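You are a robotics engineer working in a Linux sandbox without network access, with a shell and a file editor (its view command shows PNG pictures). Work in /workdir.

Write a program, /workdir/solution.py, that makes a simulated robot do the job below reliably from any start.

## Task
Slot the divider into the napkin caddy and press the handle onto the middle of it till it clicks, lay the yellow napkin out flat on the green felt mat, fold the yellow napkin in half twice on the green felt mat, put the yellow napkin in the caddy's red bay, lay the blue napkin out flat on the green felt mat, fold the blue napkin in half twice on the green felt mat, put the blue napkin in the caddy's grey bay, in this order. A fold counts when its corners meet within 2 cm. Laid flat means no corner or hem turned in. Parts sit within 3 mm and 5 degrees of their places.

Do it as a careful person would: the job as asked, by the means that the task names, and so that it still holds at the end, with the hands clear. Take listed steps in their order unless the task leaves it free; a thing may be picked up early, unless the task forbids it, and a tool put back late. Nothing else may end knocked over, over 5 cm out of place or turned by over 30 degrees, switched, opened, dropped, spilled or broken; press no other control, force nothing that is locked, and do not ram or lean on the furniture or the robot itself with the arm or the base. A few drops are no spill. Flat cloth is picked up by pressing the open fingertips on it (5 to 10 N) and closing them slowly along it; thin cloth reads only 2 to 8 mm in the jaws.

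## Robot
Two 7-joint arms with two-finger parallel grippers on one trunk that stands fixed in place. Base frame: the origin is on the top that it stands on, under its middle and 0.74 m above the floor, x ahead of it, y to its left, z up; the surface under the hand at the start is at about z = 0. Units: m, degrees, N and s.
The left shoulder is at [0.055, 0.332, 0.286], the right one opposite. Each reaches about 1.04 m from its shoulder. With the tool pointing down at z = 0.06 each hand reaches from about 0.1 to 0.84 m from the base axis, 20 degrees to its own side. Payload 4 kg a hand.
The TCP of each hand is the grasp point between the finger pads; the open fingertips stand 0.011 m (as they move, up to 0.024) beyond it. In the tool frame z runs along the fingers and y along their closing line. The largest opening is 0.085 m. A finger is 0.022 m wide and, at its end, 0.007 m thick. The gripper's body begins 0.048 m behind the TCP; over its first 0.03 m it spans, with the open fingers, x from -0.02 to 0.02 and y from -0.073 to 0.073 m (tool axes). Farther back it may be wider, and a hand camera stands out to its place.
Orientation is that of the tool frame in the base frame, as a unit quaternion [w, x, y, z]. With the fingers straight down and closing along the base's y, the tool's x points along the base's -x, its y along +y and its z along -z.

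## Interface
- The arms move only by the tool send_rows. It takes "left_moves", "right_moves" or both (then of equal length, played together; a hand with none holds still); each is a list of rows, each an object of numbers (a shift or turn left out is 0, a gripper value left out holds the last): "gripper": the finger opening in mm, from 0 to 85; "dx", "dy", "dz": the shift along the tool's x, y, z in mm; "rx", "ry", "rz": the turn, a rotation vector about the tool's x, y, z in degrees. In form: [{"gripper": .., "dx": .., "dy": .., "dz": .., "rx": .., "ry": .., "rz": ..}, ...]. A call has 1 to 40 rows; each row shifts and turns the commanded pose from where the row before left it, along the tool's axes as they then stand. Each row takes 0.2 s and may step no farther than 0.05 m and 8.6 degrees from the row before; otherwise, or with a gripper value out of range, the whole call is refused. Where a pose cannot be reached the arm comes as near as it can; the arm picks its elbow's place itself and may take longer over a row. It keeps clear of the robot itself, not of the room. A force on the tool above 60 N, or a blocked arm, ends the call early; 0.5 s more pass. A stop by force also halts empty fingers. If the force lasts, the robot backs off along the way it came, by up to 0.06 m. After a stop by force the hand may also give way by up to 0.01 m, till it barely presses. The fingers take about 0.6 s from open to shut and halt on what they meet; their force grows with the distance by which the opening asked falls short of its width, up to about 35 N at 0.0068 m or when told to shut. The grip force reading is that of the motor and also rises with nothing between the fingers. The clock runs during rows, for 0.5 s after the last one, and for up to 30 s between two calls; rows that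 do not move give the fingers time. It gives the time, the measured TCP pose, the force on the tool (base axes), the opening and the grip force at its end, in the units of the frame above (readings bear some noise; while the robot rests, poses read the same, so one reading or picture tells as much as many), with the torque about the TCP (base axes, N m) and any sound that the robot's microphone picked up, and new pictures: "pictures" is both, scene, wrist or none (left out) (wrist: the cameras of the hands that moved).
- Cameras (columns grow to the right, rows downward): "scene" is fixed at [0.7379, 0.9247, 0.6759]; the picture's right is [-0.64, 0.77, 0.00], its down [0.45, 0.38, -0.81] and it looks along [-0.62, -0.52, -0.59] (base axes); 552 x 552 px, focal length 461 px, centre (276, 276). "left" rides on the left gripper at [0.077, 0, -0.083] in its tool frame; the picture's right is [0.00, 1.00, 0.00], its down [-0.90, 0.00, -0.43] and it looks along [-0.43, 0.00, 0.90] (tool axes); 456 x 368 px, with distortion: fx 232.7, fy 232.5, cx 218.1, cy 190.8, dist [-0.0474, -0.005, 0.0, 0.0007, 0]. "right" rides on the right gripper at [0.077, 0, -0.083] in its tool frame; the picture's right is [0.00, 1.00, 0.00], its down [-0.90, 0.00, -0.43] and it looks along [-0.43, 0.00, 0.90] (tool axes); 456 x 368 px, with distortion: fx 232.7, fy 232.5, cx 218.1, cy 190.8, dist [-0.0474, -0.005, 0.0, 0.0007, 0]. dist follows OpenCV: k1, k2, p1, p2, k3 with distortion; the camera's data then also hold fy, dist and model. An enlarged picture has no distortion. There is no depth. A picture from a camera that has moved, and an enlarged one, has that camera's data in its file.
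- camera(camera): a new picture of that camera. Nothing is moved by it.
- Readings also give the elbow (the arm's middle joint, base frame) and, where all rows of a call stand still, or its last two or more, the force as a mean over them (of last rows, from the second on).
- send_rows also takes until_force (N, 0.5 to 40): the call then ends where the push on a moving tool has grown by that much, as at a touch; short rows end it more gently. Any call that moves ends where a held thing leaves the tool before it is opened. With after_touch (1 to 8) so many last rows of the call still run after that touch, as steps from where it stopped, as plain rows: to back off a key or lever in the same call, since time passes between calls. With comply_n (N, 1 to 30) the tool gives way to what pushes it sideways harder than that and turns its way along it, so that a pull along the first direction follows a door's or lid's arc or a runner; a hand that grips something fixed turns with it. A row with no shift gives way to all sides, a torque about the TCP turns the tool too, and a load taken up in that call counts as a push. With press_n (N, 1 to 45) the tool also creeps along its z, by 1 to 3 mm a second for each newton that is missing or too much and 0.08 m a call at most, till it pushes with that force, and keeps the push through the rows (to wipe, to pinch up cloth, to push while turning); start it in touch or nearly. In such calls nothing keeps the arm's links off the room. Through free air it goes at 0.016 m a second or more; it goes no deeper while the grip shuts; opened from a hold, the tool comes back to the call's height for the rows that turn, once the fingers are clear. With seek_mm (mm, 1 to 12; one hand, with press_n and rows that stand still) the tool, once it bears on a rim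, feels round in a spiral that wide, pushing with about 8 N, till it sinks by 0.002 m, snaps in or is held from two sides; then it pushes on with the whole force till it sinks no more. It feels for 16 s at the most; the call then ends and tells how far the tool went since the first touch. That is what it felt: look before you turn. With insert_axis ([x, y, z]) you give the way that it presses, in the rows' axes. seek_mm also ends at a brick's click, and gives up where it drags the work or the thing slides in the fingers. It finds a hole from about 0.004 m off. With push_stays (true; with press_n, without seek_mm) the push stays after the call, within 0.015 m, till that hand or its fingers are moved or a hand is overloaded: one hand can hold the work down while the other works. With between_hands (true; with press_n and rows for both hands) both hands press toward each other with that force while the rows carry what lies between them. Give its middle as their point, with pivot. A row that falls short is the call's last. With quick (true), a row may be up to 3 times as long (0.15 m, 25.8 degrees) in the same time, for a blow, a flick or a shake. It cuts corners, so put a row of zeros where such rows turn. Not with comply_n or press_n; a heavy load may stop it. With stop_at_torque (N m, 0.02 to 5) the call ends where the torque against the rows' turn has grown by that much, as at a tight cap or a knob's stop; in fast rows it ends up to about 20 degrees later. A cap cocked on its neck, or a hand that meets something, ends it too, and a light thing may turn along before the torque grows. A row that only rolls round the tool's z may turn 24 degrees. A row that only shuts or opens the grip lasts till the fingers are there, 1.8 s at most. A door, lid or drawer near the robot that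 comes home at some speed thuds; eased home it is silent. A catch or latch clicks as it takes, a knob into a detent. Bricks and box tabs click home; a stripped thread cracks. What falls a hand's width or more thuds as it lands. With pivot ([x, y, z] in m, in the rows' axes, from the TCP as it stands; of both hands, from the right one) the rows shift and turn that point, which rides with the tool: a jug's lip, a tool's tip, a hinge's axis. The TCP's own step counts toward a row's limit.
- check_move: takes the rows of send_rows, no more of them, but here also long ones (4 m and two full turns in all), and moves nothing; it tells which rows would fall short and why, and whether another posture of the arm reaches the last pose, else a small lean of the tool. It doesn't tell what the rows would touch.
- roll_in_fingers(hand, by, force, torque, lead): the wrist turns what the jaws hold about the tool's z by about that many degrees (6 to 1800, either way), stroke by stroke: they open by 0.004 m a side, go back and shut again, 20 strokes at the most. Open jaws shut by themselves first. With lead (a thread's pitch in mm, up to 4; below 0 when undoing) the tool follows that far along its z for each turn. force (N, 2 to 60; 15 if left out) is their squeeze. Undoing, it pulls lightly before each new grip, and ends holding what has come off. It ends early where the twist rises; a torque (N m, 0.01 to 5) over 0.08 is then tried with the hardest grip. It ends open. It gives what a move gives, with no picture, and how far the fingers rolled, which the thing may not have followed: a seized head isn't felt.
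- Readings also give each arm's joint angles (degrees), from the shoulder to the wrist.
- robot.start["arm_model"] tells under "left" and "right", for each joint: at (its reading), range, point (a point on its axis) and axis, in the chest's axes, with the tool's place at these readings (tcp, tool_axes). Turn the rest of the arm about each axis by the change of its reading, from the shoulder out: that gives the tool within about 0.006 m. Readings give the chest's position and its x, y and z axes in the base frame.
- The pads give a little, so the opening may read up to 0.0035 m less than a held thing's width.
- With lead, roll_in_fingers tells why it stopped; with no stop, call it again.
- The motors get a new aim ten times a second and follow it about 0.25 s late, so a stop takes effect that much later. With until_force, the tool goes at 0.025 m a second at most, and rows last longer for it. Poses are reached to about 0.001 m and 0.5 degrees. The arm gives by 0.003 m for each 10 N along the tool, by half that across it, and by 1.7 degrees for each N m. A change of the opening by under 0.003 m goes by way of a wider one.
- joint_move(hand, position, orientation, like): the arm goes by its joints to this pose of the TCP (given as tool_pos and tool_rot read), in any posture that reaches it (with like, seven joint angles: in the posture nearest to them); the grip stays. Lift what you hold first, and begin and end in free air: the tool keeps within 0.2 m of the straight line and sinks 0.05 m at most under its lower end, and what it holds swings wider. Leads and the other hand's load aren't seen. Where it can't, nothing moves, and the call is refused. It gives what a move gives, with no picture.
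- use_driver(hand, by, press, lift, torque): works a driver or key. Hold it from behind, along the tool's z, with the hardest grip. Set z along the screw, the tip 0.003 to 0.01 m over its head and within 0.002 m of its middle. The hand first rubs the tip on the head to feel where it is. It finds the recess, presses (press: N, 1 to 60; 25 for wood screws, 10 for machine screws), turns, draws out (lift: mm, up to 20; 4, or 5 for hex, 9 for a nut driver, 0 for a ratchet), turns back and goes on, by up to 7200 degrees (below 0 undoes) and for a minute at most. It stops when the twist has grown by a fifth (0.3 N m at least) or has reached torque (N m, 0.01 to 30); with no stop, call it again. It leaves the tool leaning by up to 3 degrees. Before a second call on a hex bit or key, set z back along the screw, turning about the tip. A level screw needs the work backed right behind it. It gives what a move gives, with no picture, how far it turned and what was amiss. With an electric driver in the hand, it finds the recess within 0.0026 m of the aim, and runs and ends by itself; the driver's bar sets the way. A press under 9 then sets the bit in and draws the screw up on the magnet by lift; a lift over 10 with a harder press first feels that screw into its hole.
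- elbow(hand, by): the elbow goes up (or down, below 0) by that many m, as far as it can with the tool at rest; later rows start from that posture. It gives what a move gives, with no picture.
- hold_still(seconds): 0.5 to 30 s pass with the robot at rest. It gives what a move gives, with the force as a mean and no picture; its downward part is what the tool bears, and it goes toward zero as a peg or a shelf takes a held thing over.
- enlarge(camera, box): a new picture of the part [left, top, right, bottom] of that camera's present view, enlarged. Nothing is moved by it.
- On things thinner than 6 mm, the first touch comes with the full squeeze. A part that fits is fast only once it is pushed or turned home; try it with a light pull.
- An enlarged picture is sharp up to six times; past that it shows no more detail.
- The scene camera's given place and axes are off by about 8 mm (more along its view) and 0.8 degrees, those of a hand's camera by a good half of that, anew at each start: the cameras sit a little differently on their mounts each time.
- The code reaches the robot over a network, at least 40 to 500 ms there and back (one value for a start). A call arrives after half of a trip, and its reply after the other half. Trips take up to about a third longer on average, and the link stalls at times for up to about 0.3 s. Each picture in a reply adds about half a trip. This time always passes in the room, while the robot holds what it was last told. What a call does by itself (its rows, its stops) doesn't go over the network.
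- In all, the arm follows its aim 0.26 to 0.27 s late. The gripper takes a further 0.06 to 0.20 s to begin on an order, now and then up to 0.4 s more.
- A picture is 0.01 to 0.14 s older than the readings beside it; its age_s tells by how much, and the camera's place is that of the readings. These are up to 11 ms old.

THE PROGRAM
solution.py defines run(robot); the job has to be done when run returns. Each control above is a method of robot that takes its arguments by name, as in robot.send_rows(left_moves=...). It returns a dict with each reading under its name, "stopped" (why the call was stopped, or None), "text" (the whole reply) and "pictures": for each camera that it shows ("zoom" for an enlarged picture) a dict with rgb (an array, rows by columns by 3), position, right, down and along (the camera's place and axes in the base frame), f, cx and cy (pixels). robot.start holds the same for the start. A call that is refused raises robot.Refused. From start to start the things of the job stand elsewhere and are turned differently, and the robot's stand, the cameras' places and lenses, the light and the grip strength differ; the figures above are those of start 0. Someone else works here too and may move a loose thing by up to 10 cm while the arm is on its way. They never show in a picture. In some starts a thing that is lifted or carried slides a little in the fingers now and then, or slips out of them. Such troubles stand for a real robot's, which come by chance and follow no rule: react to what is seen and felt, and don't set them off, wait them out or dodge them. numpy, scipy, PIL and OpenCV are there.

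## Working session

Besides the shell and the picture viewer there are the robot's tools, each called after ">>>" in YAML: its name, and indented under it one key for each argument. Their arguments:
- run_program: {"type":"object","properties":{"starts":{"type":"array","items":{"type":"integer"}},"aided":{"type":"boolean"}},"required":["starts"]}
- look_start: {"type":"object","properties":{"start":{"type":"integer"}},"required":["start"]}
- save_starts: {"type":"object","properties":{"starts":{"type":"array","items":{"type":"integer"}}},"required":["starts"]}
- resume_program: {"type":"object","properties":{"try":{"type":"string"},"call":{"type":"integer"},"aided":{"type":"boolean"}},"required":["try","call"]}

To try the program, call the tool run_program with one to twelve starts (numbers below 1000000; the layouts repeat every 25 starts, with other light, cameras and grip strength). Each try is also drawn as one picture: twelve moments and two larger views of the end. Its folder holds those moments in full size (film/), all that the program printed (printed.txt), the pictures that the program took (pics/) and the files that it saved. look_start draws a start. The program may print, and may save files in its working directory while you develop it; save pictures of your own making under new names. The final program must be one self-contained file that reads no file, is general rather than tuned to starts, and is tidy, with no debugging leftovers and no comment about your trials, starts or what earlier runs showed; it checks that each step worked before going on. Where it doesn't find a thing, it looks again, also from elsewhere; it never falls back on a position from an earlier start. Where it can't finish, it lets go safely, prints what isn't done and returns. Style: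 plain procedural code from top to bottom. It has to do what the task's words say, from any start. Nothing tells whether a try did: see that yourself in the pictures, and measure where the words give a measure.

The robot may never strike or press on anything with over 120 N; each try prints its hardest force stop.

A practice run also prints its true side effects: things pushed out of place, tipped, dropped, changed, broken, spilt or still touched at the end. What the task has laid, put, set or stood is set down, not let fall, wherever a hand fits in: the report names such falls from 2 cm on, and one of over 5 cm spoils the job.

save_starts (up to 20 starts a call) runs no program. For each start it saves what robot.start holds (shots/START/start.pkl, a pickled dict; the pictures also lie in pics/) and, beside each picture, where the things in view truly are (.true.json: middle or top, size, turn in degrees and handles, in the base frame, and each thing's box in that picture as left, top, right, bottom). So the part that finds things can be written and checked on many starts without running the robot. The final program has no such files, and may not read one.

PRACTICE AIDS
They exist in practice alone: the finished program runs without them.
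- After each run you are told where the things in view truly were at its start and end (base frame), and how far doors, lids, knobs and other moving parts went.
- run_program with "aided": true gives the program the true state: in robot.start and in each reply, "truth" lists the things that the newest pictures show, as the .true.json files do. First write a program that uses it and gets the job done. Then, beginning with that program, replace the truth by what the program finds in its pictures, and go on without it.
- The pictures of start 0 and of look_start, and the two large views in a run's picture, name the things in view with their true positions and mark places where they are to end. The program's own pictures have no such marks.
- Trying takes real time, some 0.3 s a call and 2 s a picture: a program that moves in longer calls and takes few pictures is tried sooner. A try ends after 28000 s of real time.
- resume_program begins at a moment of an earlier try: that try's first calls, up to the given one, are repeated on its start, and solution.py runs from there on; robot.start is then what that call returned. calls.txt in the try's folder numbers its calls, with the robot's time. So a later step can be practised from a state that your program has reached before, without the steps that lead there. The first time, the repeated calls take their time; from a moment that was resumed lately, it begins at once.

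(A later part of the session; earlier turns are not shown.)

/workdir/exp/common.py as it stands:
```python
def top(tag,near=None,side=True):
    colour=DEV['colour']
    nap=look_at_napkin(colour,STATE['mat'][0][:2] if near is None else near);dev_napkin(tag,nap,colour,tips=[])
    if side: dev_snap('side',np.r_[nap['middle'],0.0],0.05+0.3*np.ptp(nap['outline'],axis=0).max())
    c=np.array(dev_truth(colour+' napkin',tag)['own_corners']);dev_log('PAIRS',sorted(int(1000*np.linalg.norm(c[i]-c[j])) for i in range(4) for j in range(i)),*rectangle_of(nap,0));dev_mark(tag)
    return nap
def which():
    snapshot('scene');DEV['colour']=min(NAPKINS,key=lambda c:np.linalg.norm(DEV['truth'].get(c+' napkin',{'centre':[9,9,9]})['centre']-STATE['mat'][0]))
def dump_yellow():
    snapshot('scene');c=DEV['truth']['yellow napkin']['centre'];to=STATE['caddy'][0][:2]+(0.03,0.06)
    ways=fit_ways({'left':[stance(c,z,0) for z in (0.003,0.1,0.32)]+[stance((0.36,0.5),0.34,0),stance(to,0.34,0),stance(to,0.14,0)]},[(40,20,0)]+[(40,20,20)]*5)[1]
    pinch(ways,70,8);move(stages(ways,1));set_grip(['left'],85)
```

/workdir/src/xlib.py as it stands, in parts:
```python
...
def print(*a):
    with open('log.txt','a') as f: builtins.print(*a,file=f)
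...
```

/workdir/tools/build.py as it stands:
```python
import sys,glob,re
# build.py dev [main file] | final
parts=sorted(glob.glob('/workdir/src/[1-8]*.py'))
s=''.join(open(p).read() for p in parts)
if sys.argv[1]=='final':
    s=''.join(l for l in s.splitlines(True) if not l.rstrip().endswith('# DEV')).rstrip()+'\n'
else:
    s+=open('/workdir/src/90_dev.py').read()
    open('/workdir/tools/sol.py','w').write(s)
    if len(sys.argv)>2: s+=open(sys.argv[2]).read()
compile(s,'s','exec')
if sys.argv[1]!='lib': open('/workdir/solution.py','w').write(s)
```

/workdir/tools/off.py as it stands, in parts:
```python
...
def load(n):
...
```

```bash
cd /workdir && ls && wc -l src/*.py && cat src/70_fold.py
```

```text
exp
pics
runs
shots
solution.py
src
start0
tools
view
   407 src/10_core.py
   255 src/20_vision.py
   136 src/30_survey.py
   334 src/40_caddy.py
   117 src/50_cloth.py
   293 src/60_spread.py
   210 src/70_fold.py
    96 src/80_run.py
   111 src/90_dev.py
   121 src/xlib.py
  2080 total
# ---------------------------------------------------------------- folding

# How a napkin that hangs by its middle line is laid down: the fingertips' way from where its hems end up, and their height.
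FOLDING_ARC = [(-0.06, 0.125), (0, 0.107), (0.05, 0.082), (0.09, 0.045), (0.116, 0.014), (0.14, 0.014), (0.14, 0.07)]
# How a folded napkin is drawn into its bay and left: the fingertips' way from where they let go, their height, and the fingers' pitch.
STOWING_ARC = [(-0.18, 0.225, 0), (-0.18, 0.15, 0), (-0.092, 0.114, 10), (-0.018, 0.061, 20), (0, 0.018, 20), (0.008, 0.055, 12), (0.008, 0.13, 0)]
# How far a folded napkin has to jut out over the table's edge for a finger to get under it, and how far that finger keeps from the edge.
OVERHANG, CLAMP_GAP = 0.027, 0.004
# A napkin that is folded once or twice is held this far off its middle, toward its loose corners, so that they do not flop over.
OFF_MIDDLE = {1: 0.022, 2: 0.032}


def planned(*request):
    cost, ways = fit_ways(*request)
    dev_log("plan", sys._getframe(1).f_code.co_name, cost, *[np.round(np.array(w)[[0, -1], 3:]).astype(int).tolist() for w in (ways or {}).values()])  # DEV
    if cost > 100:
        raise Setback("the napkin or its place is out of reach")
    return ways


def rectangle_of(napkin, course):
    """The middle, heading and half sizes (along and across that heading) of the rectangle that fits the outline."""
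    line = napkin["outline"][::2]
    middle, _, angle = cv2.minAreaRect((line * 1000).astype(np.float32))
    middle, course = np.array(middle) / 1000, course + wrap(angle - course, 90)

    def misses(x):
        return (np.abs((line - x[:2]) @ turn("z", 500 * x[2])[:2, :2]) - x[3:]).max(1)

    half = np.abs((line - middle) @ turn("z", course)[:2, :2]).max(0)
    x = least_squares(misses, np.r_[middle, course / 500, half], loss="soft_l1", f_scale=0.002).x
    return x[:2], 500 * x[2], x[3:]


def lies_folded(napkin, folds, course):
    """Whether the napkin is folded so many times, edge on edge. Its loose corners lie ahead and to the left, looking along course."""
    middle, course, half = rectangle_of(napkin, course)
    axes = turn("z", course)[:2, :2].T
    corners = middle + (half * [[1, 1], [-1, 1], [-1, -1], [1, -1]]) @ axes
    gap = np.linalg.norm(np.linspace(corners, np.roll(corners, -1, 0), 12).reshape(-1, 1, 2) - napkin["outline"], axis=2).min(1).max()
    if folds == 1:
        dev_log("NOTE", "rect", *(2000 * half).round().astype(int), "g%d" % (1000 * gap))  # DEV
        return gap < 0.016 and np.all(np.abs(2 * half - (SIDE - 0.004, SIDE / 2 - 0.005)) < (0.012, 0.0065))
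    # The stripes tell how far the top layer's corner lies back from those under it.
    insets = np.arange(0.022, 0.07, CELL)
    paleness = value_at(napkin, "paleness", corners[0] - np.stack(np.meshgrid(insets, insets), -1) @ axes)
    back = np.hypot(*[insets[ndimage.gaussian_filter1d(paleness.mean(axis), 2).argmax()] - FIRST_STRIPE for axis in (0, 1)])
    dev_log("NOTE", "rect", *(2000 * half).round().astype(int), "g%d" % (1000 * gap), "b%d" % (1000 * back))  # DEV
    return gap < 0.0092 and back < 0.0175 and np.abs(2 * half - SIDE / 2 + 0.001).max() < 0.0065


def first_fold(square):
    """Lift the flat napkin by its middle line and lay it down doubled, so that one end juts out over the table's edge."""
    # The upper layer runs ahead a little as it is laid, most at the far end, so the fold is set off toward it.
    middle, line = square.mean(0) - (0.002, 0), 89.3 + wrap(heading(square[1] - square[0]), 90)
    hem = np.array([STATE["front"] + OVERHANG - 0.003 - SIDE / 2, STATE["mat"][0][1] - 0.032])
    places = [(middle, z, line, 0) for z in (MAT_TOP, 0.07, 0.15)] + [((middle + hem) / 2 + (0, 0.025), 0.155, 45, 12)]
    places += [(hem - (0, ahead), z, 0, np.interp(ahead, (0, 0.1), (25, 0))) for ahead, z in FOLDING_ARC]
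    wanted = {hand: [stance(xy + sign * (SIDE / 2 - (0.021 if i else 0.019)) * toward(yaw), z, yaw, (0, lean))
                     for i, (xy, z, yaw, lean) in enumerate(places)] for hand, sign in zip(HANDS, (1, -1))}
    ways = planned(wanted, [(0, 15, 0), (5, 15, 10)] + [(10, 20, 20)] * 5 + [(8, 20, 15), (5, 20, 10), (8, 20, 10), (8, 20, 15)])
    pinch(ways, 50)
    move(stages(ways, 1, 5), step=0.02, settle=4)
    check_hold(HANDS)
    move(stages(ways, 5, -2), step=0.015)
    check_hold(HANDS)
    let_go(stages(ways, -2))
    return hem - (0, 0.066)


def by_lower_tip(xy, z, pitch, mm):
    """The stance of a hand that is pitched toward -x and open by so many mm, with its lower fingertip at a given place."""
    lower = stance(xy, z, 90, (-pitch, 0))
    return drawn_back(lower - np.r_[pose_of(lower)[1][:, 1], 0, 0, 0] * mm / 2000, -0.013 * (mm / 85) ** 2)


def lift_from_edge(y, lift, flips=(0, 180)):
    """Reach under the part that juts out, so as to take all its layers as they lie, and lift it through these places (x, z, pitch)."""
    wanted = [by_lower_tip((STATE["front"] + x, y), z, pitch, mm) for x, z, pitch, mm in (
        (0.055, 0.05, 40, 80), (0.05, -0.04, 45, 80), (CLAMP_GAP, -0.04, 50, 80), (CLAMP_GAP, 0.005, 50, 80), (CLAMP_GAP, 0.007, 45, 0))]
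    wanted += [by_lower_tip((x, y), z, pitch, 0) for x, z, pitch in lift]
    ways = planned({"left": wanted}, [(0, 0, 0)] * 5 + [(0, 5, 5)] * len(lift), flips)
    travel({"left": ways["left"][0], "right": REST["right"]}, grip=80, settle=0)
    move(stages(ways, 1, 4), step=0.012)
    move(stages(ways, 4, 5), step=0.005, grip=(80, 0), settle=3)
    dev_log("NOTE", "W", opening("left")); dev_snap("shut", [STATE["front"], y, 0], 0.09)  # DEV
    check_hold(ways)
    move(stages(ways, 5), step=0.018, settle=4)
    check_hold(ways)


def front_end(colour, expected):
    """The napkin's end toward the table's edge (x near its loose corners, y at its middle), as the scene camera sees it past the hand."""
    napkin = napkin_in(close_up("scene", square_round(expected - (0.03, 0), 0.11, 0)), colour, expected, 0.15, MAT_TOP + 0.003,
                       square_round(expected - (0.03, 0), 0.095, 0))
    dev_napkin("half", napkin, colour, tips=[]); dev_truth(colour + " napkin", "HALF")  # DEV
    if napkin is not None:
        line = napkin["outline"]
        x = np.percentile(np.r_[0, line[np.abs(line[:, 1] - expected[1] - 0.032) < 0.016, 0]], 80)
        sides = line[np.abs(line[:, 0] - x + 0.025) < 0.01, 1]
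        seen = np.array([x, (sides.max(initial=-1) + sides.min(initial=1)) / 2])
        dev_log("NOTE", "end", *(1000 * (seen - expected)).astype(int), int(1000 * np.ptp(sides)))  # DEV
        if np.linalg.norm(seen - expected) < 0.035:
            return seen
    return expected


def second_fold(colour, napkin):
    """Lift the doubled napkin by the end that juts out, lay its other half on the mat, and bring the held end back over it."""
    def ways_along(arc, slacks):
        wanted = [by_lower_tip(end + (-back, aside), z, pitch, mm) + (0, 0, 0, twist, 0, 0) for back, aside, z, pitch, mm, twist in arc]
        return planned({"left": wanted}, slacks, [180 * (present("left")[3] < 0)])

    middle, _, half = rectangle_of(napkin, 0)
    end, front = np.array([STATE["mat"][0][0] + 0.163, middle[1]]), STATE["front"]
    depth = middle[0] - half[0] + SIDE + 0.003 - front - CLAMP_GAP
    hang = SIDE - depth
    dev_log("NOTE", "depth", int(1000 * depth))  # DEV
    lift_from_edge(middle[1] + OFF_MIDDLE[1], [(front + 0.02, 0.06, 45), (front + 0.02, 0.16, 30)])
    # The loose end is lowered past the table's edge and drawn up over it, so that its two layers land flat and together.
    # Held off its middle it hangs askew, and so it is drawn askew.
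    edge, off = end[0] - front, OFF_MIDDLE[1]
    arc = [(back, off * (back - 0.095) / (hang - SIDE / 2), hang - sunk, pitch, 0, twist) for back, sunk, pitch, twist in (
        (edge - 0.03, -0.025, 0, 0), (edge - 0.035, 0.06, 0, 20), (edge + 0.03, 0.062, 8, 20), (edge + 0.11, 0.093, 18, 10), (0.164, 0.118, 25, 0))]
    ways = ways_along(arc, [(0, 5, 5)] * 5)
    move(stages(ways, 0, 1), step=0.025, settle=4)
    move(stages(ways, 1), step=0.015)
    check_hold(ways)
    end = front_end(colour, end + 0.005) + (-0.0035, 0.003)
    arc = [(0.145, off / 2, 0.1, 25, 0, 0)] + [(back, off, z, pitch, mm, 0) for back, z, pitch, mm in (
        (0.085, 0.085, 30, 0), (depth + 0.012, 0.04, 40, 0), (depth, 0.016, 45, 0), (depth, 0.016, 45, 24), (-0.02, 0.015, 45, 24), (-0.03, 0.06, 45, 24))]
    ways = ways_along(arc, [(0, 5, 5)] * 3 + [(0, 0, 0)] * 4)
    move(stages(ways, 0, 4), step=0.015)
    check_hold(ways)
    move(stages(ways, 4, 5), step=0.005, grip=(0, 24))
    move(stages(ways, 5), step=0.015, settle=0)
    return end - (0.066, 0)


# ---------------------------------------------------------------- stowing

def push_to_edge(colour, napkin):
    """Push the folded napkin by its fold till its open end juts out over the table's edge. Gives the middle of that end."""
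    middle, course, half = rectangle_of(napkin, 0)
    goal = np.array([STATE["front"] + OVERHANG + 0.005, middle[1]])
    start, end = middle - (half[0] + 0.01) * toward(course), goal - (2 * half[0], 0)
    stops = ((start, MAT_TOP, course), (start, 0.06, course), (end, MAT_TOP, 0))
    way = planned({"left": [stance(xy, z, yaw, -20 * toward(yaw)) for xy, z, yaw in stops]}, [(0, 5, 0)] * 3)["left"]
    touch_down({"left": way}, 70, 4)
    move({"left": [present("left", way[0][3]) + way[2] - way[0]]}, step=0.007, press_n=4)
    dev_log("NOTE", "ov", *dev_overhang(colour))  # DEV
    for least, less in ((0.004, 0), (0.009, 0.003)):
        short = (goal - front_end(colour, goal - (0.01, 0)))[0]
        if short < least:
            break
        shift(["left"], (min(short, 0.02) - less, 0, 0), step=0.005, press_n=4)
    dev_snap("pushed", np.r_[STATE["front"] - 0.03, middle[1], 0.0], 0.1)  # DEV
    move({"left": [present("left") + np.r_[-back, 0, up, 0, 0, 0] for back, up in ((0.005, 0.003), (0.03, 0.006), (0.03, 0.06))]}, step=0.015)
    dev_log("NOTE", "PU", dev_pairs(colour)[-1], "ov", *dev_overhang(colour))  # DEV
    return front_end(colour, goal)


def bay_of(colour):
    """The middle of a napkin's bay, and the heading on which the divider lies to its left."""
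    middle, axes = STATE["caddy"]
    outward = (1 if colour == "yellow" else -1) * axes[:2, 0]
    return middle[:2] + BAY_MIDDLE * outward, wrap(heading(outward) + 90)


def plan_stowing(colour, flips):
    bay, course = bay_of(colour)
    aside = OFF_MIDDLE[2] * toward(course + 90)
    end, way = bay + 0.029 * toward(course) + aside, unit(0.055 * toward(course) + aside)
    return planned({"left": [stance(end + s * way, z, course + 90, -pitch * toward(course)) for s, z, pitch in STOWING_ARC]},
                   [(5, 10, 16)] * 3 + [(0, 6, 10)] * 4, flips)


def stow(colour, napkin):
    """Lift the folded napkin by its open end, draw it in over the caddy's rim and lay it on the bay's floor, the same side up."""
    above = plan_stowing(colour, (0, 180))["left"][0]
    flips = [180 * (abs(wrap(above[3] - bay_of(colour)[1] - 90)) > 90)]
    lift = [(STATE["front"] - back, z, pitch) for back, z, pitch in ((0.015, 0.05, 40), (0.06, 0.1, 15), (0.09, 0.13, 0), (0.1, 0.19, 0))]
    lift_from_edge(push_to_edge(colour, napkin)[1] + OFF_MIDDLE[2], lift, flips)
    travel({"left": above}, step=0.025, settle=4)
    dev_snap("hang", present("left")[:3] - 0.07 * UP, 0.13); dev_log("NOTE", "H", dev_pairs(colour)[-1], opening("left")); dev_mark("hang")  # DEV
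    check_hold(["left"])
    refind_caddy([close_up("scene", corners_of(STATE["caddy"], CADDY_HALF + 0.03)), snapshot("left")])
    ways = plan_stowing(colour, flips)
    move(stages(ways, 0, -2), step=0.015)
    dev_snap("laid", np.r_[bay_of(colour)[0], 0.02], 0.12); dev_log("NOTE", "L", dev_pairs(colour)[-1])  # DEV
    check_hold(ways)
    let_go(stages(ways, -2))


def look_into_bay(colour):
    """What lies of the napkin on its bay's floor, or None."""
    bay = bay_of(colour)[0]
    floor = corners_of((np.r_[bay, FLOOR], STATE["caddy"][1]), np.array([BAY_HALF - 0.002, BAY_HALF - 0.002, 0]))
    look_down("left", bay, 0.32)
    return napkin_in(close_up("left", square_round(bay, 0.1, FLOOR)), colour, bay, 0.2, FLOOR + 0.004, floor)


def fetch_back(napkin):
    """Take a napkin that lies untidily in its bay out again. Gives its middle and the way it trails."""
    cost, act = min((plan_trail("left", {"grasp": napkin["middle"], "inward": toward(yaw)}) for yaw in (0, -90, 180)), key=lambda plan: plan[0])
    if cost > 100:
        raise Setback("the napkin in the bay is out of reach")
    return act()
```

```bash
cd /workdir && cat src/80_run.py && cat exp/r2.py && cat exp/all.py && cat tools/b.sh
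```

```text
# ---------------------------------------------------------------- the job

def clear_hands():
    """Set down over the table what the hands hold, let go of it, lift them, and untwist an arm that has strayed from its posture."""
    holding = [hand for hand in HANDS if STATE["grip"][hand] == 0 and opening(hand) > 0.0005]
    back = max([0] + [present(hand)[0] - STATE["mat"][0][0] - 0.1 for hand in holding if present(hand)[2] > 0.05])
    if back > 0 and STATE["fitted"] == 2:
        play({hand: track_through([present(hand), present(hand) - [back, 0, 0, 0, 0, 0]]) for hand in HANDS}, step=0.02)
    if holding:
        play({hand: track_through([present(hand), at_height(present(hand), min(0.015, present(hand)[2]))]) for hand in holding},
             step=0.005, until_force=6)
    for hand in HANDS:
        if STATE["grip"][hand] == 0:
            set_grip([hand], min(85, 1000 * opening(hand) + 25))
    play({hand: track_through([present(hand), at_height(present(hand), max(0.16, present(hand)[2]))]) for hand in HANDS}, step=0.02)
    for hand, sign in zip(HANDS, (-1, 1)):
        angles, (pos, rot) = STATE["reply"][hand + "_joint angles"], pose_of(REST[hand])
        if angles[1] < -5 or abs(angles[2]) > 75:
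            like = np.insert(joints_at(hand, (pos, rot)), 2, 0) * [sign, 1, sign, 1, sign, 1, sign]
            STATE["reply"] = STATE["robot"].joint_move(hand=hand, position=pos.tolist(), like=like.tolist(),
                                                       orientation=np.roll(Rotation.from_matrix(rot).as_quat(), 1).tolist())
            STATE["aim"][hand] = measured(hand)


def attempt(step, *arguments):
    """What a step gives, or None if it meets a setback; then the hands let go."""
    try:
        return step(*arguments)
    except (Setback, STATE["robot"].Refused) as setback:
        dev_error()  # DEV
        print("Setback:", setback)
    for _ in range(3):
        try:
            clear_hands()
            break
        except (Setback, STATE["robot"].Refused) as setback:
            dev_error()  # DEV
            print("Setback while letting go:", setback)
    return None


def succeeds(step, *arguments):
    """Try a step a few times, each time from a new look."""
    return any(attempt(lambda: step(*arguments) or True) for _ in range(5))


def advance(colour, memory):
    """Look at a napkin and do what comes next for it. Gives True once it lies folded in its bay."""
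    DEV["colour"] = colour  # DEV
    if memory["stage"] == 3:
        napkin = look_into_bay(colour)
        dev_bay(colour, napkin)  # DEV
        if napkin is not None and lies_folded(napkin, 2, bay_of(colour)[1]):
            return True
        memory["near"], memory["trailed"] = (None, None) if napkin is None else fetch_back(napkin)
        memory.update(stage=2, slides=0)
    near, memory["near"] = memory["near"], None
    napkin = look_at_napkin(colour, near)
    memory["near"] = napkin["middle"]
    dev_look(colour, napkin, memory)  # DEV
    if memory["stage"] >= 2 and lies_folded(napkin, 2, 0):
        memory["stage"] = 3
        stow(colour, napkin)
    elif memory["stage"] >= 1 and lies_folded(napkin, 1, 0) and napkin["outline"][:, 0].max() > STATE["front"] + 0.01:
        memory["stage"] = 2
        memory["near"] = second_fold(colour, napkin)
    else:
        memory["stage"] = 0
        square = flatten_once(napkin, memory)
        if square is not None:
            memory["stage"] = 1
            memory["near"] = first_fold(square)
    return False


def fold_and_stow(colour):
    memory = {"stage": 0, "near": None, "trailed": None, "tried": [], "slides": 0, "lifts": 0}
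    memory = STATE.setdefault("memory " + colour, memory)  # DEV
    return any(attempt(advance, colour, memory) for _ in range(80))


def run(robot):
    begin(robot)
    steps = [("find the mat and the caddy", succeeds, survey), ("slot in the divider", succeeds, slot_divider),
             ("press on the handle", succeeds, press_handle)]
    steps += [(f"lay out, fold and stow the {colour} napkin", fold_and_stow, colour) for colour in NAPKINS]
    for i, (_, do, what) in enumerate(steps):
        if not do(what):
            print("Not done:", "; ".join(name for name, _, _ in steps[i:]))
            break
        dev_mark("step%d" % i)  # DEV
    else:
        print("The caddy is assembled and both napkins lie folded in their bays.")
    attempt(travel, REST)


def run(robot):
    robot=DevRobot(robot);DEV['until']=470;begin(robot)
    try:
        succeeds(survey);t=DEV['truth']['caddy handle'];c=t['centre'];g=bay_of('blue')[0]
        try:
            w=fit_ways({'left':[stance(c,z,t['yaw']) for z in (0.12,0.01,0.12)]+[stance(g,z,t['yaw']) for z in (0.12,0.052,0.13)]},[(0,10,0)]*6)[1]
            travel({'left':w['left'][0]},grip=45,settle=0);move(stages(w,1,2),step=0.025);set_grip(['left'],0);move(stages(w,2,5));let_go(stages(w,5),45)
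        except Exception: dev_error();clear_hands()
        STATE['fitted']=2;note_caddy(STATE['caddy'])
        for colour in NAPKINS: fold_and_stow(colour);DEV['until']-=150*(STATE['reply']['t']>300)
    except Exception: dev_error()
def run(robot):
    robot=DevRobot(robot);DEV['until']=950
    try: job(robot)
    except Exception: dev_error()
cd /workdir; (echo "import glob; VAR=max(int(f.split('/')[-1][:3]) for f in glob.glob('/workdir/runs/*') if glob.glob(f+'/film.png'))-$(ls runs | tail -n 1 | cut -c1-3 | sed 's/^0*//')"; cat exp/common.py exp/$1.py) > /tmp/main.py; python3 tools/build.py dev /tmp/main.py; rm -f view/a.png; date +%T
```

```bash
cd /workdir && python3 - <<'E'
import json,glob
for s in range(25):
    fs=glob.glob(f'shots/{s}/pics/*scene*.true.json')+glob.glob(f'shots/{s}/*scene*.true.json')
    if not fs: print(s,'none'); continue
    d=json.load(open(fs[0]))
    if isinstance(d,dict): d=d.get('things',d)
    for t in d:
        if t['name']=='napkin caddy': print(s, t.get('yaw'), end=' | ')
E
bash tools/b.sh r2
```

```text
0 -87.0 | 1 -84.0 | 2 90.0 | 3 90.0 | 4 91.0 | 5 91.0 | 6 93.0 | 7 94.0 | 8 91.0 | 9 91.0 | 10 87.0 | 11 89.0 | 12 -82.0 | 13 89.0 | 14 88.0 | 15 90.0 | 16 92.0 | 17 92.0 | 18 90.0 | 19 94.0 | 20 93.0 | 21 91.0 | 22 90.0 | 23 89.0 | 24 92.0 | 05:53:17
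```

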